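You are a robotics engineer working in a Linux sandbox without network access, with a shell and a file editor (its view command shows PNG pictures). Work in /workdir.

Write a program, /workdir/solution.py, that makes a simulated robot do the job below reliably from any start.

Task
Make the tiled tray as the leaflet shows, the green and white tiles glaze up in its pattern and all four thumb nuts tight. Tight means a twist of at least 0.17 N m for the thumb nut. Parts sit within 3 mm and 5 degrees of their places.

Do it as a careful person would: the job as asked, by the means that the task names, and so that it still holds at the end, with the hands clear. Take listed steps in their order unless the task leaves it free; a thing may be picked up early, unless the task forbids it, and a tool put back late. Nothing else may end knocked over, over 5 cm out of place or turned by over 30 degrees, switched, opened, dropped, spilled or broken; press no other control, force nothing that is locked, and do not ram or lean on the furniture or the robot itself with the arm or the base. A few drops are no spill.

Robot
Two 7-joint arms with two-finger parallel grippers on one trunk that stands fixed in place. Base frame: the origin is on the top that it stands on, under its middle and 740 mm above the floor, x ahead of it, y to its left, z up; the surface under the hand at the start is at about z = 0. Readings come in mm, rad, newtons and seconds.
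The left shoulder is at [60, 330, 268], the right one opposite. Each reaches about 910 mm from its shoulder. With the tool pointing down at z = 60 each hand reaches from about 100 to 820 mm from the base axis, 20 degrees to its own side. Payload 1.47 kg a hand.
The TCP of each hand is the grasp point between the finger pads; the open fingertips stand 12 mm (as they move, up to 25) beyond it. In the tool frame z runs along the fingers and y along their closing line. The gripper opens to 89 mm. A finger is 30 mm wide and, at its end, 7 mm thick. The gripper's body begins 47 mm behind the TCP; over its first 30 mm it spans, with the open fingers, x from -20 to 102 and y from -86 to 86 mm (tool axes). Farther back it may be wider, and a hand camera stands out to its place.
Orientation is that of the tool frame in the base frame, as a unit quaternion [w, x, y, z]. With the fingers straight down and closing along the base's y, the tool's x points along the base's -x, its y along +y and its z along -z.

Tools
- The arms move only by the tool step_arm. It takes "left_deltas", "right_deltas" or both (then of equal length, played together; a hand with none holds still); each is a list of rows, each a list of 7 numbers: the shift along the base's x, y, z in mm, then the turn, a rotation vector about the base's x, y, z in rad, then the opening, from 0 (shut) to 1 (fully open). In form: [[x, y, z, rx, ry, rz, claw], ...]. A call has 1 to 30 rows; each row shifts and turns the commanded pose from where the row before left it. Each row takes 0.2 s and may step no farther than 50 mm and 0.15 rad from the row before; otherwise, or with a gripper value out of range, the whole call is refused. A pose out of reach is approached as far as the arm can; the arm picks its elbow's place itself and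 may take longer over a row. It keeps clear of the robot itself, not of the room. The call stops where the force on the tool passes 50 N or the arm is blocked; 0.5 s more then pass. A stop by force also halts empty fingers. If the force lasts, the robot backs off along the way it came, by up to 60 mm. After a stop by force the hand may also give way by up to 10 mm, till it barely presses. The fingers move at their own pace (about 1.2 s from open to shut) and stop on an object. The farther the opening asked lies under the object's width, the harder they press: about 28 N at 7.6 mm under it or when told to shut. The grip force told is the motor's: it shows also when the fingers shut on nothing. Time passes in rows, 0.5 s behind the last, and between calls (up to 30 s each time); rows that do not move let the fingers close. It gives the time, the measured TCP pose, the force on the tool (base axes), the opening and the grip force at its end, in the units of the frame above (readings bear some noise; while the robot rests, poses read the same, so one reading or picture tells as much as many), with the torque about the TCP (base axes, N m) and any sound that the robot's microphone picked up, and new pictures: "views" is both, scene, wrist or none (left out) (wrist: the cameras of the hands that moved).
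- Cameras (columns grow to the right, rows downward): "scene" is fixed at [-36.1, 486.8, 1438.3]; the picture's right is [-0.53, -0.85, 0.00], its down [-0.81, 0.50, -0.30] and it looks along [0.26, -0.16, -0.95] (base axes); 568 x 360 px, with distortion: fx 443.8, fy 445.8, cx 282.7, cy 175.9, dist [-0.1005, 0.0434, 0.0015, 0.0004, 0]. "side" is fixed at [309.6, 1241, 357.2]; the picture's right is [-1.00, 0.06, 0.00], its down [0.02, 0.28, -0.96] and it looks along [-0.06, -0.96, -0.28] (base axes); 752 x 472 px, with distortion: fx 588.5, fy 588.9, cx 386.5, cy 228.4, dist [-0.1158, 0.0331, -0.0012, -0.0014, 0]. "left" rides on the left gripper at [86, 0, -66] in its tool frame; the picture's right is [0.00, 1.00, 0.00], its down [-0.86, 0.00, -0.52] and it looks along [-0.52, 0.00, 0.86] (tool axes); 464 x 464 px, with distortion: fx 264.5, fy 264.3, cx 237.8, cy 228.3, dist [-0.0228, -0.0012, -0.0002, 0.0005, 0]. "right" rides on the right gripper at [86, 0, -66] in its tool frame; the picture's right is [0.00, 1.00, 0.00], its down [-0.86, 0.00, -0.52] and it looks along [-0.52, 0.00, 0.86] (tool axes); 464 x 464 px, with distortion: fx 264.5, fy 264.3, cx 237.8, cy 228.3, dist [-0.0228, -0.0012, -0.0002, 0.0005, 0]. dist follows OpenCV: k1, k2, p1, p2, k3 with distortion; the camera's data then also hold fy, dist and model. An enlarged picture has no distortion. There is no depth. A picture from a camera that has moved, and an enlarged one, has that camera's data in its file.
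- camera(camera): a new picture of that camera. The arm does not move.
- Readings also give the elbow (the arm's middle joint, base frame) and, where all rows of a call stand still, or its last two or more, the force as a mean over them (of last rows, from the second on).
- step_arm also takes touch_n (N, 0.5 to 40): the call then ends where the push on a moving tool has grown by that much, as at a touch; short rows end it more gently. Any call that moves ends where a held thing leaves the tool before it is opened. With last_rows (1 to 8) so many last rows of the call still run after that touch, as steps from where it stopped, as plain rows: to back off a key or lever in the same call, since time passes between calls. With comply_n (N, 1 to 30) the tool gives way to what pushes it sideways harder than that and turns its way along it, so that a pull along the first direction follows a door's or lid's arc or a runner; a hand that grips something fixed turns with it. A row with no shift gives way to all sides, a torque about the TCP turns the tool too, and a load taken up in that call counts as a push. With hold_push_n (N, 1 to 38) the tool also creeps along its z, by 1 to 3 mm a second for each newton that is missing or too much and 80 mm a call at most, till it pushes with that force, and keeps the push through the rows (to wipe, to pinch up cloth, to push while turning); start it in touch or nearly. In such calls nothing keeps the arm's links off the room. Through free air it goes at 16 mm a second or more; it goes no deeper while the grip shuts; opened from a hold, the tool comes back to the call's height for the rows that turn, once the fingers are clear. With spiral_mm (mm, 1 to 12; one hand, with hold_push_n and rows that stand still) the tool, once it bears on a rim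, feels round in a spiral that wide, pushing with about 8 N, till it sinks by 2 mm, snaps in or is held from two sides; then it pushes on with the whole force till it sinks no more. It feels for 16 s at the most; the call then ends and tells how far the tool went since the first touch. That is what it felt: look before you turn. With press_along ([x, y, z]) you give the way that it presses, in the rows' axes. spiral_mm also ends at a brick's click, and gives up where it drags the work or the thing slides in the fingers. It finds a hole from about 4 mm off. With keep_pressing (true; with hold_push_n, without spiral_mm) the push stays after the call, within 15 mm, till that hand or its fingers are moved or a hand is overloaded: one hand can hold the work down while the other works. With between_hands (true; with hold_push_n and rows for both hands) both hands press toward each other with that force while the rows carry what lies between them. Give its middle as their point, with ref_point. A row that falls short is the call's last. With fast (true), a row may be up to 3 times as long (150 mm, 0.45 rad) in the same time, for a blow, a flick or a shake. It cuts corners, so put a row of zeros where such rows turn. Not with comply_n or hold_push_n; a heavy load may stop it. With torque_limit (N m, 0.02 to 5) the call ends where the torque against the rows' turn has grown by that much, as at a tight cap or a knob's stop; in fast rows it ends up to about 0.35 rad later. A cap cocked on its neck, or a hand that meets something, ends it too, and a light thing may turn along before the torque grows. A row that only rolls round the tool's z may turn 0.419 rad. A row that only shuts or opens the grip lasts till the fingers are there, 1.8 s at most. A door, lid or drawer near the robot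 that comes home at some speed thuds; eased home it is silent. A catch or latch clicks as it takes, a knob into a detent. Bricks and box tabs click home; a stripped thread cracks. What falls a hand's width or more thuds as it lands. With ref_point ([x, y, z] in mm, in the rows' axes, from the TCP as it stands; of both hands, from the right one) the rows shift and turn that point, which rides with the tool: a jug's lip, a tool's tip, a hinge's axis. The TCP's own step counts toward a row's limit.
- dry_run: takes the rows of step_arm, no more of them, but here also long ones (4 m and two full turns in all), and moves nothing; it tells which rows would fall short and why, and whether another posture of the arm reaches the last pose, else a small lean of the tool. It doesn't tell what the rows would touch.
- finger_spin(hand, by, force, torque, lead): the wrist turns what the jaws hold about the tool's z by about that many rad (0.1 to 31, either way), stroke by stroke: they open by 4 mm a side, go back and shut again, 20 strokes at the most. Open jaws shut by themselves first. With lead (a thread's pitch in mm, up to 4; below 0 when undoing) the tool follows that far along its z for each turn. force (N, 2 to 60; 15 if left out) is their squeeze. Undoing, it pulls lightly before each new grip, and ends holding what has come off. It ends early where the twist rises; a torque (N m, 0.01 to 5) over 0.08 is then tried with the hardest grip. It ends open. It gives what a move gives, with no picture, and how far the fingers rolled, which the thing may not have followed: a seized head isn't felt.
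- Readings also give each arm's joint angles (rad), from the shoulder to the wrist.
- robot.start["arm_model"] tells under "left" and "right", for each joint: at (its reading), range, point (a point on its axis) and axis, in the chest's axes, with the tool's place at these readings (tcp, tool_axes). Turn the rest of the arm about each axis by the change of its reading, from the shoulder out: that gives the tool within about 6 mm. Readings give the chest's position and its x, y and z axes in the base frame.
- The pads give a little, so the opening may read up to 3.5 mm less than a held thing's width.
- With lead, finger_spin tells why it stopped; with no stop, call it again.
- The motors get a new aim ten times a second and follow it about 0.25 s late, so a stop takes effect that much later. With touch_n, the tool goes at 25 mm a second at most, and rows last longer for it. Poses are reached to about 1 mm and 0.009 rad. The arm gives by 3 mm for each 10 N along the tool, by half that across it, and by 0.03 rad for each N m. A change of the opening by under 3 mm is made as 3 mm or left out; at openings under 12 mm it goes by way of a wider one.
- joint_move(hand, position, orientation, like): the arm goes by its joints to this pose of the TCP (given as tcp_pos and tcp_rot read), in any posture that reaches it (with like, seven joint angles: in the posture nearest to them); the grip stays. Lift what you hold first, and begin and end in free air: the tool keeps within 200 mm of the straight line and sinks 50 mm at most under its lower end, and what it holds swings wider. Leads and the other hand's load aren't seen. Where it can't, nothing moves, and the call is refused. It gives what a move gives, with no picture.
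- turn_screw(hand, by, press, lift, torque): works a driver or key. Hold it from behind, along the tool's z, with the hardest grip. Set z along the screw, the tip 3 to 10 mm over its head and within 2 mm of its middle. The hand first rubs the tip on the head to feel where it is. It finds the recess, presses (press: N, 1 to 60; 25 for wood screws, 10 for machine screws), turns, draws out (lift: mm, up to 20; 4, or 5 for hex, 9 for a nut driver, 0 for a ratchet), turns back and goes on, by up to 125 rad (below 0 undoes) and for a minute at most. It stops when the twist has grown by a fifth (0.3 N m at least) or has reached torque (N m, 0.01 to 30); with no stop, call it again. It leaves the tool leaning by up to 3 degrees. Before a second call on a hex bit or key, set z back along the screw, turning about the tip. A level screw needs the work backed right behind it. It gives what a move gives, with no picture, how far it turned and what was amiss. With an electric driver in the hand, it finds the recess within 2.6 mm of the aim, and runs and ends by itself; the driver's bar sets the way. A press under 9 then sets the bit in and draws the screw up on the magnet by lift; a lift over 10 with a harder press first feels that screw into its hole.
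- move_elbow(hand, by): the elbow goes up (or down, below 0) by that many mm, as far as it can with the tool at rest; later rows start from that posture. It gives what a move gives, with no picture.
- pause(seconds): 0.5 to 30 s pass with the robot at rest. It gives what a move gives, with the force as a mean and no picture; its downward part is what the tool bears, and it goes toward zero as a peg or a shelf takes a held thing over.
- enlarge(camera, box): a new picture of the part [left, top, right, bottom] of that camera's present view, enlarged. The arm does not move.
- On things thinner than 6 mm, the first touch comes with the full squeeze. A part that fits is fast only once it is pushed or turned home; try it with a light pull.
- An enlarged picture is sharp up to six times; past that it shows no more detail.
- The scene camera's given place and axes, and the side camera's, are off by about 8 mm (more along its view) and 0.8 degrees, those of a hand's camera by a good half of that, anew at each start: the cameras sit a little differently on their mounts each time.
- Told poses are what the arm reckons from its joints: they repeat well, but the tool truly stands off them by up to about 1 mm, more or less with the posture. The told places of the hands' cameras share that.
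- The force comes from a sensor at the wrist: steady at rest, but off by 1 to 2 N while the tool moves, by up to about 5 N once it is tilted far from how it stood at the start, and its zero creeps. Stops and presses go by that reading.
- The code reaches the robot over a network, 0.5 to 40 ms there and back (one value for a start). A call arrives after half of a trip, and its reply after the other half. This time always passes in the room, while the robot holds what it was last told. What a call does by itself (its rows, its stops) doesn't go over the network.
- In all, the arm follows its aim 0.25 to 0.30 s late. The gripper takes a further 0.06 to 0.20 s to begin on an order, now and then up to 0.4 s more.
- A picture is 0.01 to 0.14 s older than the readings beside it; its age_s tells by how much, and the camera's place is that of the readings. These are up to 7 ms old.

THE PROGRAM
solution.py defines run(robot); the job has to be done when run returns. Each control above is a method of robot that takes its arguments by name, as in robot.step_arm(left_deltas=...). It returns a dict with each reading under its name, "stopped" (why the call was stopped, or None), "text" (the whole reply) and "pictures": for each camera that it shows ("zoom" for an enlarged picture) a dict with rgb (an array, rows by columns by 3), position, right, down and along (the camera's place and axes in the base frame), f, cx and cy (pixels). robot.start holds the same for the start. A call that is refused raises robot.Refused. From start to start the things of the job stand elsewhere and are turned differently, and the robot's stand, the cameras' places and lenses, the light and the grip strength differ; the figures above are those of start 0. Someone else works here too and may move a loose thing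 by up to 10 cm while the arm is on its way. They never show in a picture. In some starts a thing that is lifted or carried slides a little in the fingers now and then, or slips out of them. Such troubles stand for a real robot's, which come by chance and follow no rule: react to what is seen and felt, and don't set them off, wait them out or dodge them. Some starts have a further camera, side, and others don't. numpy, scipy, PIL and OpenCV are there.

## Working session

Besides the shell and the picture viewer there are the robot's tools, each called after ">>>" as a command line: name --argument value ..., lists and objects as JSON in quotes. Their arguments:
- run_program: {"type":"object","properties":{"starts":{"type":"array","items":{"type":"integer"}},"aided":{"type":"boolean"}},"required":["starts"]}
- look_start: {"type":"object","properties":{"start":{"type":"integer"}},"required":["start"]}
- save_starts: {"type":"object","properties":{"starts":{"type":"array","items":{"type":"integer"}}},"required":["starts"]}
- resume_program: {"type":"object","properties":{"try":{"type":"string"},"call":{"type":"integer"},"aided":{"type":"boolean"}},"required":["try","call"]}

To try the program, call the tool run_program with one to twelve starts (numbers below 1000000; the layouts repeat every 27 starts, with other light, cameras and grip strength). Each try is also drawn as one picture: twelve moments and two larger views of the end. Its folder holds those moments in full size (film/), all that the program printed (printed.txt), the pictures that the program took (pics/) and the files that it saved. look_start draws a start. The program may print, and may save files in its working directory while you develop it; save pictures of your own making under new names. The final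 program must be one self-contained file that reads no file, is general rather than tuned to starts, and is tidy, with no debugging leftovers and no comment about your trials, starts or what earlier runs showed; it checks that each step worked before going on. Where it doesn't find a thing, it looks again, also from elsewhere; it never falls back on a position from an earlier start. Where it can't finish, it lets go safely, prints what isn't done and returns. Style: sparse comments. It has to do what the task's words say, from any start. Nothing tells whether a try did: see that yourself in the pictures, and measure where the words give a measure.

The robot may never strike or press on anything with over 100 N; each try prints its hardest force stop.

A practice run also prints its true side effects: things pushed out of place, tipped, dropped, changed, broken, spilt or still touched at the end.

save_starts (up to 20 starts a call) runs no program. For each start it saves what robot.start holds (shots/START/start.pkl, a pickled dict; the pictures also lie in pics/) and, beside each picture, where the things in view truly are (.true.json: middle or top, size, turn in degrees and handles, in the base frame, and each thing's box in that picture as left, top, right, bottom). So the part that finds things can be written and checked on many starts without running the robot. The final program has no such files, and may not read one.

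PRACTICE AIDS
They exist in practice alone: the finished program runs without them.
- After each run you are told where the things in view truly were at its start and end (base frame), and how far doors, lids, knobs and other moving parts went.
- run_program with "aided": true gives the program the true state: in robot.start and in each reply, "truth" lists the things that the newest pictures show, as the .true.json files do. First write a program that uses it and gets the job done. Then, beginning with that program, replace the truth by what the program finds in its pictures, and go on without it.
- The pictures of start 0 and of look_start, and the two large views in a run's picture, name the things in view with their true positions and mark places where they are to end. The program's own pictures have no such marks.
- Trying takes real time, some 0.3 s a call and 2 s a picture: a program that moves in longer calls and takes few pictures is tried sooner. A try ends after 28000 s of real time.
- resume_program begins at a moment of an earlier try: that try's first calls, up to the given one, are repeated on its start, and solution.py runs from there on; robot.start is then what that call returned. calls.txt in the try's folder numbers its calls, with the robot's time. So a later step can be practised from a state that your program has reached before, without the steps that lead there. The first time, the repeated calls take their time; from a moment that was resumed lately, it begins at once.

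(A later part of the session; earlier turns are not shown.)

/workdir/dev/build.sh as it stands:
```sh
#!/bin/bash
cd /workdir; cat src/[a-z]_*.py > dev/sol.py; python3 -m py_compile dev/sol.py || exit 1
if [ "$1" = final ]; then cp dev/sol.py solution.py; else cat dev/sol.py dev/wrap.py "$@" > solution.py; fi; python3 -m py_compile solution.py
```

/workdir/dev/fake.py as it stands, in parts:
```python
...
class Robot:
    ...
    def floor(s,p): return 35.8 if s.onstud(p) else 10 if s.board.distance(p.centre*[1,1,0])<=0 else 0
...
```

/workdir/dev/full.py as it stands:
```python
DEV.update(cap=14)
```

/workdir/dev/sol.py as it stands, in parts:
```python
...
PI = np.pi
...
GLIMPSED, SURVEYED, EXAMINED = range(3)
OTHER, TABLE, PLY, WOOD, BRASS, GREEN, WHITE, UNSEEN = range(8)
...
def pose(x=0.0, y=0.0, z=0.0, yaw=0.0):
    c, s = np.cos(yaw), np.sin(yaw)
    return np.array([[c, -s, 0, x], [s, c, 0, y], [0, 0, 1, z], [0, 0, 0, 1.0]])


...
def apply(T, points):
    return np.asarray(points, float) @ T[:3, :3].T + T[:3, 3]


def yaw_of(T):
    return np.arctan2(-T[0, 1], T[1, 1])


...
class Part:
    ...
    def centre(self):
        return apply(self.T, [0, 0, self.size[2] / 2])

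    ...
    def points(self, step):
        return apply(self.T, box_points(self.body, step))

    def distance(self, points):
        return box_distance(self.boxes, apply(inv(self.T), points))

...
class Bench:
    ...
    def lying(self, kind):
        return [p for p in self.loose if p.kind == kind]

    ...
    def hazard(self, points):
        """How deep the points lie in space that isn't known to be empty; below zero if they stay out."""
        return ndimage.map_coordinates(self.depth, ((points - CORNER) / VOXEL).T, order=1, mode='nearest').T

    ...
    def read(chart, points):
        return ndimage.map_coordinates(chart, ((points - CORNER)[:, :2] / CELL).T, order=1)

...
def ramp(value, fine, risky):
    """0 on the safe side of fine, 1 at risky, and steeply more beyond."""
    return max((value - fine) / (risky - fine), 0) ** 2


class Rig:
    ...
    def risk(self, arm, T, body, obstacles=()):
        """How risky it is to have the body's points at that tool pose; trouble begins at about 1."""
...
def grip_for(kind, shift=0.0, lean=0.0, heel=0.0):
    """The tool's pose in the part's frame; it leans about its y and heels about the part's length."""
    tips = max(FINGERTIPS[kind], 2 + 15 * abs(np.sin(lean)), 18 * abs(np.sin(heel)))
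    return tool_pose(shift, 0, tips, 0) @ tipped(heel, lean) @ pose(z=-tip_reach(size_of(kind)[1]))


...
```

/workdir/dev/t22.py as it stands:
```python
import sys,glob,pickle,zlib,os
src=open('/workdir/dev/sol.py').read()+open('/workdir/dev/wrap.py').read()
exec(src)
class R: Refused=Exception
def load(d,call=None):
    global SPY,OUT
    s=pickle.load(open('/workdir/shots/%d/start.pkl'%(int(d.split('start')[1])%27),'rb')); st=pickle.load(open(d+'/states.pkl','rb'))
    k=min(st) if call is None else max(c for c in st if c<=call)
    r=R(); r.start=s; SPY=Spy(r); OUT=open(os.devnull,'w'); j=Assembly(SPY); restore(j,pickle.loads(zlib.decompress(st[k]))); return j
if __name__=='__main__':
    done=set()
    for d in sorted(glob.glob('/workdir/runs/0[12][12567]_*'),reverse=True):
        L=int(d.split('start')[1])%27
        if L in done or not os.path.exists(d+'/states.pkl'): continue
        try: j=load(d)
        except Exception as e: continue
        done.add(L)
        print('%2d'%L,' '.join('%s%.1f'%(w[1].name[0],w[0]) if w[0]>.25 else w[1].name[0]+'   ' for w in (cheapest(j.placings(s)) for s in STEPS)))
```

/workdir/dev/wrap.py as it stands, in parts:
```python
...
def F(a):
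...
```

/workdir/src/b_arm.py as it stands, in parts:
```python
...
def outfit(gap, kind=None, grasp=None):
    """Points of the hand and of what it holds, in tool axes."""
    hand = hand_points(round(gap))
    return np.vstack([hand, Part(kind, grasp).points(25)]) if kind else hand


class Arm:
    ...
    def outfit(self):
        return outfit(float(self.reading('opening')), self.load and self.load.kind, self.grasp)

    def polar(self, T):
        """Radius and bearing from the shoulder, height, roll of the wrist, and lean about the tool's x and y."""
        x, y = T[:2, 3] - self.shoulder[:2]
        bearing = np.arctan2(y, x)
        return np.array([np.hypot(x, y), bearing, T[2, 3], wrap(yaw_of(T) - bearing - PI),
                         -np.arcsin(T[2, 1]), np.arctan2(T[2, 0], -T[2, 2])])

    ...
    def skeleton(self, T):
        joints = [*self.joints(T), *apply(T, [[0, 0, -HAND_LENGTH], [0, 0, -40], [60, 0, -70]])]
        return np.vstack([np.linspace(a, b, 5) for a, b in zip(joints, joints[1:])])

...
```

```bash
cd /workdir && sed -n 149,180p runs/022_start36/out.txt | cut -c1-190; sed -n 383,392p runs/022_start36/out.txt | cut -c1-190; cat > dev/t25.py <<'E'
exec(open('/workdir/dev/t22.py').read().split("if __name__")[0])
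j=load('/workdir/runs/022_start36',160); b=j.bench
p=min(b.lying('white tile'),key=lambda p:p.centre[0]); print(F(p))
R_=[]
for arm in j.arms:
  for shift in (-35,-31,-20,-15,0,15,20,31,35):
    for lean in (0,-.15,.15,-.25,.25,-.35,.35,-.45,.45):
      for turn in (0,PI):
        T=p.T@pose(yaw=turn)@grip_for(p.kind,shift,lean); body=outfit(67); pts=apply(T,body); sk=arm.skeleton(T); e,w,f=sk[[4,9,14]]
        R_.append((j.risk(arm,T,body),j.risk(arm,T@pose(z=-70),body),arm.name[0],shift,lean,round(turn),'r%.0f roll%.1f post%.0f mast%.0f haz%.0f span%.0f'%(norm((f-arm.shoulder)[:2]),arm.polar(T)[3],norm(pts[:,:2],axis=1).min()-42,norm(sk[:15,:2],axis=1).min(),b.hazard(pts).max(),norm(w-arm.shoulder))))
for a in 'rl':
  for r in sorted([r for r in R_ if r[2]==a],key=lambda r:max(r[:2]))[:7]: print('%.1f %.1f'%r[:2],*r[2:])
print(SPY.start['arm_model']['right']['range'])
E
python3 dev/t25.py
```

```text
 159  279  BUILD 3
 159  279  put_in S3
 159  279   examine tn(232.0,-70.0,0.0|173.0)
 159  279    go R (229.2,-63.1,108.5|112.0) r316 roll-2.2 rows9 risk 0.27 max 0.27 q35 [-0.1  0. ] elb 0
 161  283    go R (229.0,-76.9,108.5|-113.2) r304 roll0.2 rows18 risk 0.14 max 0.41 q35 [0.3 0.1] elb 30
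 163  288    go R (237.2,-75.3,108.5|-45.2) r310 roll1.4 rows9 risk 0.34 max 0.40 q35 [-0.2 -0.1] elb 20
 165  292    rummage [view view view] thumb nut -> [-0.09481482 tn(171.0,-131.0,18.4|-0.0)] 
 165  292    RECOG 0.45 tn(175.3,-126.3,15.7|-96.1 t58.7) None 
 165  292   examine -> False clutter 0
 165  292   pick R wt(53.0,-153.2,12.0|107.4) (20.0,0.0,25.1|-0.0) 0 67.00
 165  292    go R (47.0,-134.1,107.1|107.4) r196 roll-2.9 rows27 risk 4.65 max 4.65 q35 [-0.4 -0.2] elb 45
 169  304    KEY right hand out of reach, approached as far as the arm can row 1 (row 1: the arm would meet the robot's body; short by 11.0 mm and 0.0 rad)
 170  305     KEY right hand out of reach, approached as far as the arm can row 1 (row 1: the arm would meet the robot's body; short by 3.0 mm and 0.0 rad)
 170  305     MISHAP the right hand did not get to its aim
 170  305  free_hands
 171  306  go R (463.6,-179.5,170.0|107.6) r431 roll-1.6 rows14 risk 0.03 max 2.21 q35 [0.4 0.4] elb 69
 173  310  track view -> True ['0.98/0.76/0.13'] b(456.5,-160.3,0.0|-1.0) 
 173  310  go R (625.5,-42.6,300.0|-4.7) r634 roll2.6 rows31 risk 0.36 max 0.36 q35 [-0.2 -0. ] elb 3
 176  319  rummage [view] green tile -> [2.9605948e-16 gt(926.9,152.0,12.6|176.5)] 
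 176  319  go R (246.1,-30.1,300.0|-117.3) r353 roll0.1 rows15 risk 0.00 max 0.15 q35 [ 0.1 -0.1] elb 9
 178  323  - gone wt(52.5,-153.7,12.0|107.8) 
 178  323  + new wt(51.8,-154.9,12.0|107.8) 
 178  323  + new gt(209.1,-104.5,12.0|107.7) 
 178  323  examine wt(51.8,-154.9,12.0|107.8)
 178  323   go R (196.6,-109.1,300.0|-162.4) r260 roll-0.7 rows6 risk 0.14 max 0.14 q35 [0.3 0.1] elb 42
 181  328   unwind -> None [ 1.  -0.8  0.   2.5  0.   1.4  0.7] (196.8,-108.7,299.6|-162.2 t0.3)
 182  328   go R (167.6,-56.6,300.0|-139.7) r294 roll-0.5 rows3 risk 0.07 max 0.11 q35 [0. 0.] elb 6
 184  330   go R (-99.6,-142.7,300.0|-4.6) r246 roll0.8 rows18 risk 0.12 max 6.44 q35 [0.1 0. ] elb 15
 184  330   go L (298.8,256.0,330.0|126.5) r250 roll-0.6 rows3 risk 0.00 max 0.00 q35 [0. 0.] elb 10
 186  335   KEY right hand out of reach, approached as far as the arm can row 9 (row 9: the arm would meet the other arm; short by 25.0 mm and 0.105 rad)
 187  336   MISHAP the right hand did not get to its aim
 187  336  free_hands
 352  696  BUILD 3
 352  696  put_in S3
 352  696   move_aside wt(53.6,-157.4,12.0|109.0) [[R (-20.0,0.0,25.1|-0.0)]]
 352  696    pick R wt(53.6,-157.4,12.0|109.0) (25.1,0.0,28.1|-0.0 t14.3) 3.14 67.00
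 352  696     go R (56.2,-164.8,108.0|-71.0 t14.3) r165 roll0.3 rows17 risk 3.56 max 3.56 q35 [ 0. -0.] elb 1
 357  710     touch (64.0,-179.5,40.1|-71.4 t14.3) 0 -> -0.23 F[-0.8  0.3 -0.8] dev[ 0.2 -0.5  3.1] open66.6
 359  712    set_aside R [[R (-20.0,0.0,25.1|-0.0)]] []
 360  712     gauge_load R -> view ['0.62/0.72/0.10', '0.62/0.72/0.10', '0.62/0.72/0.10'] grasp(-32.6,0.9,-19.9|0.2 t14.6) 
 360  712     go R (84.5,92.3,87.7|-161.4 t14.6) r423 roll-1.2 rows19 risk 0.11 max 4.78 q35 [0.4 0.2] elb 82
 363  728     touch (84.5,92.3,27.4|-161.4 t14.6) 6 -> 0.77 F[-0.5 -0.7  0.1] dev[ 0.2  1.4 -2.1] open49.0
wt(53.0,-153.2,12.0|107.4)
3.1 3.6 r 35 -0.25 3 r208 roll0.3 post30 mast130 haz3 span137
3.6 3.9 r 0 0.15 0 r216 roll-2.9 post47 mast122 haz1 span144
3.9 3.8 r 31 0 0 r207 roll-2.9 post52 mast131 haz2 span132
3.6 3.9 r 35 0 0 r211 roll-2.9 post48 mast127 haz1 span136
3.1 4.0 r 31 -0.25 3 r212 roll0.3 post26 mast126 haz4 span141
4.0 4.2 r -20 0.25 0 r223 roll-2.9 post39 mast115 haz1 span152
3.5 4.2 r 20 -0.15 3 r197 roll0.3 post24 mast142 haz-0 span124
6.1 6.8 l 20 -0.15 3 r464 roll-2.8 post24 mast51 haz-0 span389
6.5 6.9 l 35 -0.25 3 r453 roll-2.8 post30 mast50 haz3 span379
6.5 7.0 l 15 -0.15 3 r459 roll-2.8 post19 mast50 haz1 span384
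5.4 7.2 l 35 0 0 r450 roll0.3 post48 mast51 haz1 span374
5.6 7.4 l 31 0 0 r454 roll0.3 post52 mast51 haz2 span378
6.6 7.5 l 31 -0.25 3 r449 roll-2.8 post26 mast50 haz4 span375
8.2 8.2 l 31 -0.15 3 r474 roll-2.8 post35 mast54 haz10 span399
[[-3.05433, 3.05433], [-2.02458, 2.05949], [-3.05433, 3.05433], [-0.05236, 3.15905], [-3.05433, 3.05433], [-1.65806, 3.10669], [-3.05433, 3.05433]]
```

```bash
cd /workdir && cat > /tmp/e3.py <<'E'
import sys; sys.path.insert(0,'/workdir/dev'); from ed import Ed
Ed('c').r('''            self.loose = [p for p in self.loose if p in sure or p.distance(part.points(10)).min() > 0] + [part]
''','''            part.trust = max([GLIMPSED] + [min(p.trust, SURVEYED) for p in self.lying(part.kind)
                                           if norm(p.centre - part.centre) < 4])
            self.loose = [p for p in self.loose if p in sure or p.distance(part.points(10)).min() > 0] + [part]
''').w()
Ed('d').r('''        span, radius, roll = norm(wrist - arm.shoulder), norm((flange - arm.shoulder)[:2]), abs(arm.polar(T)[3])
''','''        span, radius = norm(wrist - arm.shoulder), norm((flange - arm.shoulder)[:2])
        bearing, roll = arm.polar(T)[[1, 3]]
''').r("+ ramp(roll, 2.4, 2.95) + 0.01 * roll ** 2","+ ramp(abs(roll), 2.4, 2.95) + 0.01 * roll ** 2 + ramp(-np.sign(arm.shoulder[1]) * bearing, 1.6, 2.0)"
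).r("+ ramp(radius, 240, 205)\n","+ ramp(radius, 240, 205) + ramp(radius, 206, 196)\n").w()
Ed('e').r('''            except (Mishap, self.robot.Refused):
                if attempt == attempts - 1:
                    raise
                self.failed_aims += [self.aim] if self.aim else []''','''            except (Mishap, self.robot.Refused) as trouble:
                if attempt == attempts - 1:
                    raise
                if self.aim:
                    self.failed_aims += [self.aim] * (3 if isinstance(trouble, Blocked) else 1)''').r("attempts=12","attempts=15").w()
Ed('/workdir/dev/fake.py').r("            elif p: p.T=T@a.grasp\n","""            elif p and getattr(a,'hauls',0):
                M=T@a.grasp@inv(p.T); M=pose(*M[:2,3],0,yaw_of(M))
                for o in [o for o in s.parts if o is s.board or o.T[2,3]>9 and abs(o.T[2,3]-12)>.2]: o.T=M@o.T
            elif p: p.T=T@a.grasp
""").r("if not getattr(p,'fix',0): p.T=pose(*p.T[:2,3],s.floor(p),yaw_of(p.T))","if not getattr(p,'fix',0): p.T=pose(*p.T[:2,3],s.floor(p),yaw_of(p.T))"
).r("a.load,a.grasp,a.open=q,inv(T)@q.T,q.size[1]-.4","a.load,a.grasp,a.open=q,inv(T)@q.T,q.size[1]-.4; a.hauls=q.material==WOOD and abs(q.T[2,3]-10)<.5").w()
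E
python3 /tmp/e3.py && dev/build.sh dev/full.py && cd dev && (STEPS=4 timeout 400 python3 fake.py 0 & STEPS=4 timeout 400 python3 fake.py 9; wait); grep -A7 " haul" ../runs/f_start0/out.txt | cut -c1-170 | head -20; grep -E "pick|MISH" ../runs/f_start9/out.txt | cut -c1-150
```

```text
9 sim 223 real 16 cpu 17 placed 4 tight 0 
0 sim 222 real 17 cpu 17 placed 4 tight 0 
  61   84  haul (350.7,275.8,0.0|103.8)
  61   84   go L (406.2,292.0,71.1|-99.1) r348 roll1.5 rows3 risk 0.02 max 0.02 q35 [0. 0.] elb 0
  64   87   touch (406.2,292.0,47.9|-99.1) 0 -> 0.00 F[0. 0. 0.] dev[ 0.  0. -0.] open32.0
  69   95  inspect
  69   95   go L (361.1,293.0,170.0|-121.2) r303 roll1.1 rows6 risk 0.01 max 0.03 q35 [0. 0.] elb 0
  71   96   track view -> True ['1.00/0.80/0.11'] b(353.1,276.3,0.0|103.8) err[ 0.8 -0. ]-0.1
  71   96   confirm view lr(437.2,297.0,10.0|103.8) -> True ['1.00/0.91/0.97'] rel(-0.0,-86.6,10.0|-0.0) err[-0.3 -0.4  0. ]-0.1
  71   96  put_in S1
  40   50   pick R lr(742.8,-114.9,0.0|179.2) (-38.0,0.0,31.4|-0.0) 3.14 36.00
  61   82    pick R lr(777.6,-54.9,0.0|169.2) (11.0,0.0,31.4|-0.0 t25.8) 0 36.00
  75  100   pick R lr(560.0,70.0,0.0|169.2) (-38.0,0.0,31.4|-0.0) 0 36.00
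  95  122   pick R wt(283.9,61.3,12.0|112.1) (20.0,0.0,25.1|-0.0) 3.14 67.00
 122  156    pick R wt(54.6,-152.8,12.0|108.1) (25.1,0.0,28.1|-0.0 t14.3) 3.14 67.00
 137  179   pick R wt(200.0,160.0,0.0|168.2) (20.0,0.0,25.1|-0.0) 3.14 67.00
```

>>> run_program --starts '[59,63,77,56,61,64,70,72,79,57,54,41]'

```text
start 59: the program ran to its end; ended at 3397 s after 1588 calls; force stops 0; side effects: none; picture: runs/024_start59/film.png
truly, at the start (base frame, mm): tray board middle [253.0, 343.0, 19.0], turned 10.0 degrees; long rail middle [85.0, 187.0, 10.0], turned -178.0 degrees; short rail middle [192.0, -101.0, 10.0], turned 78.0 degrees; long rail middle [437.0, -157.0, 10.0], turned -100.0 degrees; short rail middle [99.0, 39.0, 10.0], turned 93.0 degrees; white tile middle [339.0, 619.0, 17.0], turned -12.0 degrees; white tile middle [33.0, 666.0, 17.0], turned 27.0 degrees; green tile middle [108.0, 520.0, 17.0], turned 27.0 degrees; green tile middle [70.0, 593.0, 17.0], turned 27.0 degrees; green tile middle [321.0, 539.0, 17.0], turned -12.0 degrees; green tile middle [356.0, 699.0, 17.0], turned -12.0 degrees; thumb nut middle [396.0, 121.0, 8.0], turned 111.0 degrees; thumb nut middle [364.0, -122.0, 8.0], turned 116.0 degrees; thumb nut middle [221.0, 121.0, 8.0], turned -148.0 degrees; thumb nut middle [282.0, 41.0, 8.0], turned -162.0 degrees; tile rest middle [70.0, 593.0, 6.0], turned -63.0 degrees
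truly, at the end (base frame, mm): tray board middle [282.0, 85.0, 19.0], turned -35.0 degrees; long rail middle [333.0, 155.0, 20.0], turned -35.0 degrees; short rail middle [189.0, -96.0, 10.0], turned 77.0 degrees; long rail middle [233.0, 14.0, 20.0], turned 145.0 degrees; short rail middle [99.0, 39.0, 10.0], turned 93.0 degrees; white tile middle [319.0, 92.0, 15.0], turned -125.0 degrees; white tile middle [248.0, 80.0, 15.0], turned -126.0 degrees; green tile middle [208.0, 111.0, 15.0], turned 54.0 degrees; green tile middle [361.0, 62.0, 15.0], turned 55.0 degrees; green tile middle [296.0, 15.0, 15.0], turned -34.0 degrees; green tile middle [271.0, 157.0, 15.0], turned -36.0 degrees; thumb nut middle [382.0, -50.0, 8.0], turned 110.0 degrees; thumb nut middle [364.0, -122.0, 8.0], turned 116.0 degrees; thumb nut middle [291.0, -145.0, 8.0], turned -158.0 degrees; thumb nut middle [442.0, -84.0, 8.0], turned -155.0 degrees; leaflet middle [567.0, 223.0, 133.0], turned -89.0 degrees
", line 1758, in insist
    return action(*arguments)
  File "solution.py", line 1879, in build
    if len(MISHAPS) > DEV.get('cap', 99): raise RuntimeError('cap')
                                          ^^^^^^^^^^^^^^^^^^^^^^^^^
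RuntimeError: cap

sim 3397 real 7305 cpu 642 placed 8 tight 0 60:part slipped out of fingers | 191:no long rail was found | 262:no long rail was found | 343:no long rail was found | 463:no long rail was found | 692:no long rail was found | 776:no long rail was found | 876:no long rail was found | 993:left hand did not get to its aim | 995:left hand did not get

start 63: the program ran to its end; ended at 1489 s after 714 calls; force stops 0; side effects: none; picture: runs/024_start63/film.png
truly, at the start (base frame, mm): tray board middle [458.0, -159.0, 19.0], turned -1.0 degrees; long rail middle [743.0, -115.0, 10.0], turned -1.0 degrees; short rail middle [684.0, -244.0, 10.0], turned -146.0 degrees; long rail middle [778.0, -55.0, 10.0], turned 169.0 degrees; short rail middle [845.0, 33.0, 10.0], turned -172.0 degrees; white tile middle [284.0, 61.0, 17.0], turned 112.0 degrees; white tile middle [54.0, -153.0, 17.0], turned 108.0 degrees; green tile middle [210.0, -103.0, 17.0], turned 108.0 degrees; green tile middle [132.0, -128.0, 17.0], turned 108.0 degrees; green tile middle [360.0, 92.0, 17.0], turned 112.0 degrees; green tile middle [208.0, 29.0, 17.0], turned 112.0 degrees; thumb nut middle [582.0, 5.0, 8.0], turned 33.0 degrees; thumb nut middle [478.0, 29.0, 8.0], turned -30.0 degrees; thumb nut middle [822.0, 186.0, 8.0], turned -11.0 degrees; thumb nut middle [746.0, 158.0, 8.0], turned 131.0 degrees; leaflet middle [421.0, 314.0, 133.0], turned -12.0 degrees
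truly, at the end (base frame, mm): tray board middle [459.0, -159.0, 19.0], turned -1.0 degrees; long rail middle [461.0, -73.0, 20.0], turned 179.0 degrees; short rail middle [571.0, -162.0, 20.0], turned -91.0 degrees; long rail middle [458.0, -246.0, 20.0], turned -1.0 degrees; short rail middle [348.0, -157.0, 20.0], turned 89.0 degrees; white tile middle [433.0, -186.0, 15.0], turned -91.0 degrees; white tile middle [485.0, -134.0, 15.0], turned 89.0 degrees; green tile middle [382.0, -185.0, 15.0], turned 89.0 degrees; green tile middle [536.0, -136.0, 15.0], turned 89.0 degrees; green tile middle [409.0, -107.0, 15.0], turned -1.0 degrees; green tile middle [509.0, -213.0, 15.0], turned -1.0 degrees; thumb nut middle [347.0, -243.0, 38.0], turned 89.0 degrees; thumb nut middle [571.0, -75.0, 38.0], turned 29.0 degrees; thumb nut middle [350.0, -71.0, 38.0], turned 78.0 degrees; thumb nut middle [568.0, -247.0, 38.0], turned 129.0 degrees; leaflet middle [424.0, 326.0, 133.0], turned -9.0 degrees
sim 1489 real 4653 cpu 73 placed 14 tight 4 307:left hand did not get to its aim

start 77: the program ran to its end; ended at 1415 s after 786 calls; force stops 0; side effects: none; picture: runs/024_start77/film.png
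truly, at the start (base frame, mm): tray board middle [284.0, 308.0, 19.0], turned 158.0 degrees; long rail middle [169.0, 11.0, 10.0], turned 84.0 degrees; short rail middle [351.0, -38.0, 10.0], turned -82.0 degrees; long rail middle [268.0, -36.0, 10.0], turned -84.0 degrees; short rail middle [586.0, -52.0, 10.0], turned 58.0 degrees; white tile middle [449.0, 578.0, 17.0], turned 7.0 degrees; white tile middle [133.0, 660.0, 17.0], turned 36.0 degrees; green tile middle [230.0, 528.0, 17.0], turned 36.0 degrees; green tile middle [182.0, 594.0, 17.0], turned 36.0 degrees; green tile middle [458.0, 497.0, 17.0], turned 7.0 degrees; green tile middle [439.0, 660.0, 17.0], turned 7.0 degrees; thumb nut middle [429.0, -23.0, 8.0], turned -153.0 degrees; thumb nut middle [465.0, -193.0, 8.0], turned -88.0 degrees; thumb nut middle [233.0, 131.0, 8.0], turned -66.0 degrees; thumb nut middle [286.0, 143.0, 8.0], turned 57.0 degrees; tile rest middle [449.0, 578.0, 6.0], turned -83.0 degrees
truly, at the end (base frame, mm): tray board middle [334.0, 39.0, 19.0], turned 107.0 degrees; long rail middle [252.0, 15.0, 20.0], turned 106.0 degrees; short rail middle [258.0, -111.0, 10.0], turned -81.0 degrees; long rail middle [144.0, -54.0, 9.0], turned -95.0 degrees; short rail middle [586.0, -52.0, 10.0], turned 58.0 degrees; white tile middle [370.0, 10.0, 15.0], turned 16.0 degrees; white tile middle [303.0, 57.0, 15.0], turned -163.0 degrees; green tile middle [300.0, -25.0, 15.0], turned -74.0 degrees; green tile middle [369.0, 104.0, 15.0], turned 107.0 degrees; green tile middle [401.0, -91.0, 11.0], turned 166.0 degrees; green tile middle [288.0, 105.0, 15.0], turned -163.0 degrees; thumb nut middle [445.0, -65.0, 8.0], turned -171.0 degrees; thumb nut middle [465.0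, -193.0, 8.0], turned -88.0 degrees; thumb nut middle [199.0, 89.0, 8.0], turned 169.0 degrees; thumb nut middle [198.0, 67.0, 8.0], turned 65.0 degrees; cactus middle [645.0, -250.0, 81.0], turned 40.0 degrees
", line 1758, in insist
    return action(*arguments)
  File "solution.py", line 1879, in build
    if len(MISHAPS) > DEV.get('cap', 99): raise RuntimeError('cap')
                                          ^^^^^^^^^^^^^^^^^^^^^^^^^
RuntimeError: cap

sim 1415 real 3298 cpu 181 placed 7 tight 0 114:fingers missed white tile | 383:part slipped out of fingers | 406:right hand did not get to its aim | 423:fingers missed green tile | 443:neither hand can take green tile | 478:green tile has slid too far in fingers | 497:part slipped out of fingers | 535:green tile has slid too far in fingers |

start 56: the program ran to its end; ended at 1609 s after 701 calls; force stops 0; side effects: none; picture: runs/024_start56/film.png
truly, at the start (base frame, mm): tray board middle [334.0, 306.0, 19.0], turned -139.0 degrees; long rail middle [246.0, -1.0, 10.0], turned -72.0 degrees; short rail middle [338.0, -6.0, 10.0], turned -89.0 degrees; long rail middle [71.0, 136.0, 10.0], turned -91.0 degrees; short rail middle [392.0, 9.0, 10.0], turned -91.0 degrees; white tile middle [408.0, 599.0, 17.0], turned 9.0 degrees; white tile middle [162.0, 682.0, 17.0], turned 37.0 degrees; green tile middle [260.0, 551.0, 17.0], turned 37.0 degrees; green tile middle [211.0, 616.0, 17.0], turned 37.0 degrees; green tile middle [421.0, 518.0, 17.0], turned 9.0 degrees; green tile middle [395.0, 680.0, 17.0], turned 9.0 degrees; thumb nut middle [417.0, -118.0, 8.0], turned 60.0 degrees; thumb nut middle [486.0, 83.0, 8.0], turned 53.0 degrees; thumb nut middle [531.0, 103.0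, 8.0], turned 113.0 degrees; thumb nut middle [627.0, 81.0, 8.0], turned -94.0 degrees; tile rest middle [408.0, 599.0, 6.0], turned -81.0 degrees
truly, at the end (base frame, mm): tray board middle [337.0, 243.0, 19.0], turned -117.0 degrees; long rail middle [261.0, 282.0, 20.0], turned 63.0 degrees; short rail middle [287.0, 144.0, 20.0], turned -27.0 degrees; long rail middle [414.0, 204.0, 20.0], turned 63.0 degrees; short rail middle [388.0, 342.0, 20.0], turned 153.0 degrees; white tile middle [327.0, 278.0, 15.0], turned 153.0 degrees; white tile middle [349.0, 209.0, 15.0], turned -27.0 degrees; green tile middle [350.0, 323.0, 15.0], turned -27.0 degrees; green tile middle [327.0, 164.0, 15.0], turned -27.0 degrees; green tile middle [407.0, 266.0, 15.0], turned -117.0 degrees; green tile middle [269.0, 220.0, 15.0], turned -117.0 degrees; thumb nut middle [311.0, 381.0, 38.0], turned 142.0 degrees; thumb nut middle [364.0, 105.0, 38.0], turned 95.0 degrees; thumb nut middle [210.0, 183.0, 38.0], turned -63.0 degrees; thumb nut middle [464.0, 303.0, 38.0], turned 132.0 degrees; leaflet middle [645.0, 364.0, 133.0], turned -91.0 degrees
sim 1608 real 4919 cpu 77 placed 14 tight 4 97:long rail is no longer where it was | 405:fingers missed short rail

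start 61: the program ran to its end; ended at 1670 s after 726 calls; force stops 0; side effects: none; picture: runs/024_start61/film.png
truly, at the start (base frame, mm): tray board middle [314.0, 264.0, 19.0], turned -180.0 degrees; long rail middle [233.0, -62.0, 10.0], turned -86.0 degrees; short rail middle [367.0, -251.0, 10.0], turned 97.0 degrees; long rail middle [444.0, 56.0, 10.0], turned -4.0 degrees; short rail middle [532.0, -97.0, 10.0], turned -1.0 degrees; white tile middle [449.0, 517.0, 17.0], turned -9.0 degrees; white tile middle [253.0, 594.0, 17.0], turned -14.0 degrees; green tile middle [214.0, 435.0, 17.0], turned -14.0 degrees; green tile middle [233.0, 514.0, 17.0], turned -14.0 degrees; green tile middle [436.0, 436.0, 17.0], turned -9.0 degrees; green tile middle [463.0, 598.0, 17.0], turned -9.0 degrees; thumb nut middle [467.0, -15.0, 8.0], turned 9.0 degrees; thumb nut middle [116.0, 2.0, 8.0], turned 102.0 degrees; thumb nut middle [221.0, 134.0, 8.0], turned 127.0 degrees; thumb nut middle [316.0, 109.0, 8.0], turned 70.0 degrees; tile rest middle [449.0, 517.0, 6.0], turned -99.0 degrees
truly, at the end (base frame, mm): tray board middle [344.0, 233.0, 19.0], turned 157.0 degrees; long rail middle [378.0, 312.0, 20.0], turned -23.0 degrees; short rail middle [241.0, 276.0, 20.0], turned 67.0 degrees; long rail middle [310.0, 154.0, 20.0], turned 157.0 degrees; short rail middle [446.0, 189.0, 20.0], turned 67.0 degrees; white tile middle [376.0, 246.0, 15.0], turned -114.0 degrees; white tile middle [310.0, 220.0, 15.0], turned -113.0 degrees; green tile middle [423.0, 227.0, 15.0], turned -114.0 degrees; green tile middle [264.0, 239.0, 15.0], turned -113.0 degrees; green tile middle [370.0, 166.0, 15.0], turned -23.0 degrees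; green tile middle [316.0, 300.0, 15.0], turned -24.0 degrees; thumb nut middle [275.0, 356.0, 38.0], turned -162.0 degrees; thumb nut middle [412.0, 111.0, 38.0], turned 140.0 degrees; thumb nut middle [480.0, 269.0, 38.0], turned -91.0 degrees; thumb nut middle [208.0, 197.0, 38.0], turned 71.0 degrees; tile rest middle [449.0, 517.0, 6.0], turned -99.0 degrees
sim 1670 real 5129 cpu 109 placed 14 tight 4 294:part slipped out of fingers | 397:part slipped out of fingers

start 64: the program ran to its end; ended at 1881 s after 843 calls; force stops 0; side effects: none; picture: runs/024_start64/film.png
truly, at the start (base frame, mm): tray board middle [275.0, 250.0, 19.0], turned -90.0 degrees; long rail middle [197.0, -60.0, 10.0], turned -89.0 degrees; short rail middle [449.0, -66.0, 10.0], turned 116.0 degrees; long rail middle [277.0, -100.0, 10.0], turned -97.0 degrees; short rail middle [78.0, 20.0, 10.0], turned 95.0 degrees; white tile middle [376.0, 537.0, 17.0], turned 21.0 degrees; white tile middle [166.0, 602.0, 17.0], turned -13.0 degrees; green tile middle [130.0, 442.0, 17.0], turned -13.0 degrees; green tile middle [148.0, 522.0, 17.0], turned -13.0 degrees; green tile middle [406.0, 461.0, 17.0], turned 21.0 degrees; green tile middle [346.0, 613.0, 17.0], turned 21.0 degrees; thumb nut middle [123.0, 257.0, 8.0], turned 96.0 degrees; thumb nut middle [412.0, 217.0, 8.0], turned -8.0 degrees; thumb nut middle [427.0, 147.0, 8.0], turned -9.0 degrees; thumb nut middle [372.0, 88.0, 8.0], turned -84.0 degrees; tile rest middle [148.0, 522.0, 6.0], turned -103.0 degrees
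truly, at the end (base frame, mm): tray board middle [307.0, 108.0, 19.0], turned -67.0 degrees; long rail middle [227.0, 75.0, 20.0], turned -67.0 degrees; short rail middle [263.0, 211.0, 20.0], turned -157.0 degrees; long rail middle [386.0, 142.0, 20.0], turned -67.0 degrees; short rail middle [350.0, 6.0, 20.0], turned 23.0 degrees; white tile middle [274.0, 122.0, 15.0], turned -157.0 degrees; white tile middle [340.0, 95.0, 15.0], turned -157.0 degrees; green tile middle [361.0, 49.0, 15.0], turned 23.0 degrees; green tile middle [333.0, 175.0, 15.0], turned -67.0 degrees; green tile middle [253.0, 168.0, 15.0], turned 23.0 degrees; green tile middle [281.0, 42.0, 15.0], turned 113.0 degrees; thumb nut middle [270.0, -27.0, 38.0], turned 89.0 degrees; thumb nut middle [429.0, 39.0, 38.0], turned -63.0 degrees; thumb nut middle [343.0, 244.0, 38.0], turned -177.0 degrees; thumb nut middle [185.0, 178.0, 38.0], turned -5.0 degrees; leaflet middle [581.0, 332.0, 133.0], turned -88.0 degrees
sim 1881 real 5452 cpu 167 placed 14 tight 4 98:part slipped out of fingers | 154:part slipped out of fingers | 651:thumb nut slipped out of fingers | 670:fingers missed thumb nut

start 70: the program ran to its end; ended at 1731 s after 785 calls; force stops 0; side effects: none; picture: runs/024_start70/film.png
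truly, at the start (base frame, mm): tray board middle [226.0, 143.0, 19.0], turned 176.0 degrees; long rail middle [75.0, -145.0, 10.0], turned 40.0 degrees; short rail middle [556.0, -267.0, 10.0], turned -58.0 degrees; long rail middle [263.0, -218.0, 10.0], turned -86.0 degrees; short rail middle [393.0, -231.0, 10.0], turned -93.0 degrees; white tile middle [478.0, 342.0, 17.0], turned 1.0 degrees; white tile middle [284.0, 513.0, 17.0], turned -22.0 degrees; green tile middle [222.0, 361.0, 17.0], turned -22.0 degrees; green tile middle [253.0, 437.0, 17.0], turned -22.0 degrees; green tile middle [480.0, 260.0, 17.0], turned 1.0 degrees; green tile middle [476.0, 424.0, 17.0], turned 1.0 degrees; thumb nut middle [141.0, 1.0, 8.0], turned 21.0 degrees; thumb nut middle [344.0, -204.0, 8.0], turned 76.0 degrees; thumb nut middle [320.0, -66.0, 8.0], turned -163.0 degrees; thumb nut middle [371.0, 4.0, 8.0], turned 146.0 degrees; tile rest middle [478.0, 342.0, 6.0], turned -89.0 degrees
truly, at the end (base frame, mm): tray board middle [256.0, 49.0, 19.0], turned -161.0 degrees; long rail middle [229.0, 132.0, 20.0], turned 18.0 degrees; short rail middle [150.0, 14.0, 20.0], turned -72.0 degrees; long rail middle [283.0, -32.0, 20.0], turned -161.0 degrees; short rail middle [361.0, 85.0, 20.0], turned -72.0 degrees; white tile middle [272.0, 83.0, 15.0], turned -71.0 degrees; white tile middle [240.0, 17.0, 15.0], turned -72.0 degrees; green tile middle [192.0, 0.0, 15.0], turned -71.0 degrees; green tile middle [321.0, 98.0, 15.0], turned 109.0 degrees; green tile middle [191.0, 82.0, 15.0], turned 19.0 degrees; green tile middle [321.0, 18.0, 15.0], turned 18.0 degrees; thumb nut middle [388.0, 3.0, 38.0], turned 117.0 degrees; thumb nut middle [178.0, -67.0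, 38.0], turned 122.0 degrees; thumb nut middle [123.0, 96.0, 38.0], turned -122.0 degrees; thumb nut middle [334.0, 166.0, 38.0], turned -130.0 degrees; tile rest middle [478.0, 342.0, 6.0], turned -89.0 degrees
sim 1731 real 5139 cpu 113 placed 14 tight 4 529:part slipped out of fingers | 545:part slipped out of fingers | 668:thumb nut is no longer where it was

start 72: the program ran to its end; ended at 1472 s after 688 calls; force stops 0; side effects: none; picture: runs/024_start72/film.png
truly, at the start (base frame, mm): tray board middle [261.0, 202.0, 19.0], turned 92.0 degrees; long rail middle [239.0, -103.0, 10.0], turned -96.0 degrees; short rail middle [503.0, -222.0, 10.0], turned -60.0 degrees; long rail middle [316.0, -139.0, 10.0], turned -96.0 degrees; short rail middle [448.0, 162.0, 10.0], turned 86.0 degrees; white tile middle [381.0, 480.0, 17.0], turned -7.0 degrees; white tile middle [250.0, 551.0, 17.0], turned -12.0 degrees; green tile middle [216.0, 391.0, 17.0], turned -12.0 degrees; green tile middle [233.0, 471.0, 17.0], turned -12.0 degrees; green tile middle [371.0, 399.0, 17.0], turned -7.0 degrees; green tile middle [391.0, 562.0, 17.0], turned -7.0 degrees; thumb nut middle [370.0, -34.0, 8.0], turned -4.0 degrees; thumb nut middle [504.0, 122.0, 8.0], turned -13.0 degrees; thumb nut middle [136.0, -157.0, 8.0], turned 111.0 degrees; thumb nut middle [396.0, -89.0, 8.0], turned 178.0 degrees; tile rest middle [381.0, 480.0, 6.0], turned -97.0 degrees
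truly, at the end (base frame, mm): tray board middle [319.0, 118.0, 19.0], turned 92.0 degrees; long rail middle [405.0, 120.0, 20.0], turned -89.0 degrees; short rail middle [316.0, 229.0, 20.0], turned 1.0 degrees; long rail middle [233.0, 116.0, 20.0], turned -89.0 degrees; short rail middle [322.0, 7.0, 20.0], turned 2.0 degrees; white tile middle [294.0, 142.0, 15.0], turned 1.0 degrees; white tile middle [346.0, 93.0, 15.0], turned 1.0 degrees; green tile middle [293.0, 193.0, 15.0], turned -179.0 degrees; green tile middle [370.0, 170.0, 15.0], turned 92.0 degrees; green tile middle [270.0, 67.0, 15.0], turned -91.0 degrees; green tile middle [348.0, 42.0, 15.0], turned 1.0 degrees; thumb nut middle [408.0, 9.0, 38.0], turned 65.0 degrees; thumb nut middle [236.0, 4.0, 38.0], turned -6.0 degrees; thumb nut middle [402.0, 231.0, 38.0], turned 34.0 degrees; thumb nut middle [230.0, 226.0, 38.0], turned -60.0 degrees; leaflet middle [658.0, 174.0, 133.0], turned -87.0 degrees
sim 1472 real 4581 cpu 76 placed 14 tight 4

start 79: the program ran to its end; ended at 1652 s after 733 calls; force stops 0; side effects: none; picture: runs/024_start79/film.png
truly, at the start (base frame, mm): tray board middle [297.0, 253.0, 19.0], turned 7.0 degrees; long rail middle [157.0, 34.0, 10.0], turned -44.0 degrees; short rail middle [491.0, -5.0, 10.0], turned 170.0 degrees; long rail middle [287.0, 0.0, 10.0], turned -90.0 degrees; short rail middle [451.0, -192.0, 10.0], turned -179.0 degrees; white tile middle [375.0, 616.0, 17.0], turned -36.0 degrees; white tile middle [122.0, 636.0, 17.0], turned 28.0 degrees; green tile middle [199.0, 491.0, 17.0], turned 28.0 degrees; green tile middle [160.0, 563.0, 17.0], turned 28.0 degrees; green tile middle [326.0, 550.0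, 17.0], turned -36.0 degrees; green tile middle [423.0, 682.0, 17.0], turned -36.0 degrees; thumb nut middle [381.0, -75.0, 8.0], turned -14.0 degrees; thumb nut middle [427.0, 114.0, 8.0], turned -95.0 degrees; thumb nut middle [513.0, -84.0, 8.0], turned -74.0 degrees; thumb nut middle [475.0, 191.0, 8.0], turned 64.0 degrees; tile rest middle [375.0, 616.0, 6.0], turned -126.0 degrees
truly, at the end (base frame, mm): tray board middle [264.0, 71.0, 19.0], turned -39.0 degrees; long rail middle [319.0, 138.0, 20.0], turned -39.0 degrees; short rail middle [178.0, 143.0, 20.0], turned -130.0 degrees; long rail middle [209.0, 5.0, 20.0], turned 141.0 degrees; short rail middle [350.0, 1.0, 20.0], turned -130.0 degrees; white tile middle [300.0, 74.0, 15.0], turned -130.0 degrees; white tile middle [229.0, 68.0, 15.0], turned 51.0 degrees; green tile middle [190.0, 100.0, 15.0], turned -130.0 degrees; green tile middle [271.0, -1.0, 15.0], turned -39.0 degrees; green tile middle [339.0, 43.0, 15.0], turned 50.0 degrees; green tile middle [258.0, 144.0, 15.0], turned 140.0 degrees; thumb nut middle [404.0, 67.0, 38.0], turned 137.0 degrees; thumb nut middle [124.0, 76.0, 38.0], turned -90.0 degrees; thumb nut middle [295.0, -66.0, 38.0], turned -37.0 degrees; thumb nut middle [233.0, 208.0, 38.0], turned -12.0 degrees; tile rest middle [375.0, 616.0, 6.0], turned -126.0 degrees
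sim 1652 real 4992 cpu 126 placed 14 tight 4

start 57: the program ran to its end; ended at 2254 s after 1052 calls; force stops 0; side effects: none; picture: runs/024_start57/film.png
truly, at the start (base frame, mm): tray board middle [363.0, 329.0, 19.0], turned -174.0 degrees; long rail middle [89.0, 123.0, 10.0], turned -84.0 degrees; short rail middle [197.0, 67.0, 10.0], turned -94.0 degrees; long rail middle [249.0, 12.0, 10.0], turned -95.0 degrees; short rail middle [356.0, 78.0, 10.0], turned -87.0 degrees; white tile middle [456.0, 616.0, 17.0], turned 5.0 degrees; white tile middle [161.0, 586.0, 17.0], turned -13.0 degrees; green tile middle [124.0, 426.0, 17.0], turned -13.0 degrees; green tile middle [142.0, 506.0, 17.0], turned -13.0 degrees; green tile middle [463.0, 534.0, 17.0], turned 5.0 degrees; green tile middle [448.0, 697.0, 17.0], turned 5.0 degrees; thumb nut middle [147.0, 234.0, 8.0], turned 89.0 degrees; thumb nut middle [424.0, 139.0, 8.0], turned 166.0 degrees; thumb nut middle [557.0, -44.0, 8.0], turned 38.0 degrees; thumb nut middle [448.0, 6.0, 8.0], turned -76.0 degrees; tile rest middle [456.0, 616.0, 6.0], turned -85.0 degrees
truly, at the end (base frame, mm): tray board middle [343.0, 332.0, 19.0], turned 96.0 degrees; long rail middle [257.0, 322.0, 20.0], turned -84.0 degrees; short rail middle [356.0, 222.0, 20.0], turned 7.0 degrees; long rail middle [428.0, 342.0, 20.0], turned -83.0 degrees; short rail middle [331.0, 442.0, 20.0], turned 7.0 degrees; white tile middle [371.0, 311.0, 15.0], turned -173.0 degrees; white tile middle [314.0, 354.0, 15.0], turned -172.0 degrees; green tile middle [309.0, 405.0, 15.0], turned -173.0 degrees; green tile middle [377.0, 260.0, 15.0], turned 7.0 degrees; green tile middle [299.0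, 276.0, 15.0], turned 97.0 degrees; green tile middle [388.0, 389.0, 15.0], turned -83.0 degrees; thumb nut middle [270.0, 212.0, 38.0], turned 96.0 degrees; thumb nut middle [245.0, 433.0, 38.0], turned -36.0 degrees; thumb nut middle [416.0, 452.0, 38.0], turned -40.0 degrees; thumb nut middle [440.0, 232.0, 38.0], turned -54.0 degrees; leaflet middle [623.0, 277.0, 133.0], turned -91.0 degrees
sim 2254 real 6817 cpu 150 placed 14 tight 4 260:green tile does not go into its place | 340:green tile does not go into its place | 420:green tile does not go into its place | 829:thumb nut does not go into its place | 867:tray is not where it was last seen

start 54: the program ran to its end; ended at 1598 s after 729 calls; force stops 0; side effects: none; picture: runs/024_start54/film.png
truly, at the start (base frame, mm): tray board middle [320.0, 306.0, 19.0], turned -99.0 degrees; long rail middle [243.0, -48.0, 10.0], turned -89.0 degrees; short rail middle [409.0, 14.0, 10.0], turned -67.0 degrees; long rail middle [286.0, -6.0, 10.0], turned -89.0 degrees; short rail middle [627.0, -28.0, 10.0], turned 96.0 degrees; white tile middle [412.0, 584.0, 17.0], turned -6.0 degrees; white tile middle [274.0, 664.0, 17.0], turned -32.0 degrees; green tile middle [188.0, 525.0, 17.0], turned -32.0 degrees; green tile middle [231.0, 594.0, 17.0], turned -32.0 degrees; green tile middle [404.0, 502.0, 17.0], turned -6.0 degrees; green tile middle [420.0, 665.0, 17.0], turned -6.0 degrees; thumb nut middle [113.0, 64.0, 8.0], turned 66.0 degrees; thumb nut middle [109.0, -14.0, 8.0], turned 20.0 degrees; thumb nut middle [480.0, 332.0, 8.0], turned 32.0 degrees; thumb nut middle [484.0, 264.0, 8.0], turned 22.0 degrees; tile rest middle [412.0, 584.0, 6.0], turned -96.0 degrees
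truly, at the end (base frame, mm): tray board middle [326.0, 99.0, 19.0], turned -54.0 degrees; long rail middle [256.0, 49.0, 20.0], turned -54.0 degrees; short rail middle [261.0, 190.0, 20.0], turned 36.0 degrees; long rail middle [396.0, 150.0, 20.0], turned 126.0 degrees; short rail middle [390.0, 8.0, 20.0], turned 36.0 degrees; white tile middle [362.0, 94.0, 15.0], turned 37.0 degrees; white tile middle [291.0, 106.0, 15.0], turned -143.0 degrees; green tile middle [261.0, 147.0, 15.0], turned 37.0 degrees; green tile middle [392.0, 53.0, 15.0], turned -144.0 degrees; green tile middle [315.0, 29.0, 15.0], turned 127.0 degrees; green tile middle [338.0, 171.0, 15.0], turned -54.0 degrees; thumb nut middle [191.0, 139.0, 38.0], turned -108.0 degrees; thumb nut middle [461.0, 59.0, 38.0], turned -21.0 degrees; thumb nut middle [331.0, 239.0, 38.0], turned 16.0 degrees; thumb nut middle [321.0, -41.0, 38.0], turned 51.0 degrees; tile rest middle [231.0, 594.0, 6.0], turned -122.0 degrees
sim 1598 real 4923 cpu 128 placed 14 tight 4 397:fingers missed thumb nut

start 41: the program ran to its end; ended at 1497 s after 670 calls; force stops 0; side effects: none; picture: runs/024_start41/film.png
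truly, at the start (base frame, mm): tray board middle [378.0, 315.0, 19.0], turned -98.0 degrees; long rail middle [409.0, -172.0, 10.0], turned 169.0 degrees; short rail middle [176.0, -119.0, 10.0], turned -71.0 degrees; long rail middle [197.0, 168.0, 10.0], turned -99.0 degrees; short rail middle [355.0, -10.0, 10.0], turned -96.0 degrees; white tile middle [449.0, 625.0, 17.0], turned -10.0 degrees; white tile middle [171.0, 578.0, 17.0], turned -2.0 degrees; green tile middle [165.0, 414.0, 17.0], turned -2.0 degrees; green tile middle [168.0, 496.0, 17.0], turned -2.0 degrees; green tile middle [435.0, 544.0, 17.0], turned -10.0 degrees; green tile middle [463.0, 706.0, 17.0], turned -10.0 degrees; thumb nut middle [300.0, -62.0, 8.0], turned -54.0 degrees; thumb nut middle [425.0, 117.0, 8.0], turned 3.0 degrees; thumb nut middle [566.0, 166.0, 8.0], turned -29.0 degrees; thumb nut middle [429.0, -109.0, 8.0], turned 61.0 degrees; leaflet middle [643.0, 424.0, 133.0], turned -83.0 degrees
truly, at the end (base frame, mm): tray board middle [319.0, 282.0, 19.0], turned -100.0 degrees; long rail middle [404.0, 267.0, 20.0], turned -100.0 degrees; short rail middle [338.0, 391.0, 20.0], turned -10.0 degrees; long rail middle [234.0, 297.0, 20.0], turned 80.0 degrees; short rail middle [300.0, 172.0, 20.0], turned -10.0 degrees; white tile middle [340.0, 253.0, 15.0], turned 171.0 degrees; white tile middle [299.0, 311.0, 15.0], turned -10.0 degrees; green tile middle [307.0, 362.0, 15.0], turned -10.0 degrees; green tile middle [332.0, 202.0, 15.0], turned -10.0 degrees; green tile middle [378.0, 324.0, 15.0], turned -100.0 degrees; green tile middle [260.0, 240.0, 15.0], turned -101.0 degrees; thumb nut middle [253.0, 406.0, 38.0], turned -6.0 degrees; thumb nut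 middle [384.0, 158.0, 38.0], turned 87.0 degrees; thumb nut middle [423.0, 376.0, 38.0], turned 98.0 degrees; thumb nut middle [215.0, 187.0, 38.0], turned -174.0 degrees; tile rest middle [168.0, 496.0, 6.0], turned -92.0 degrees
sim 1497 real 4803 cpu 52 placed 14 tight 4 478:part slipped out of fingers
```

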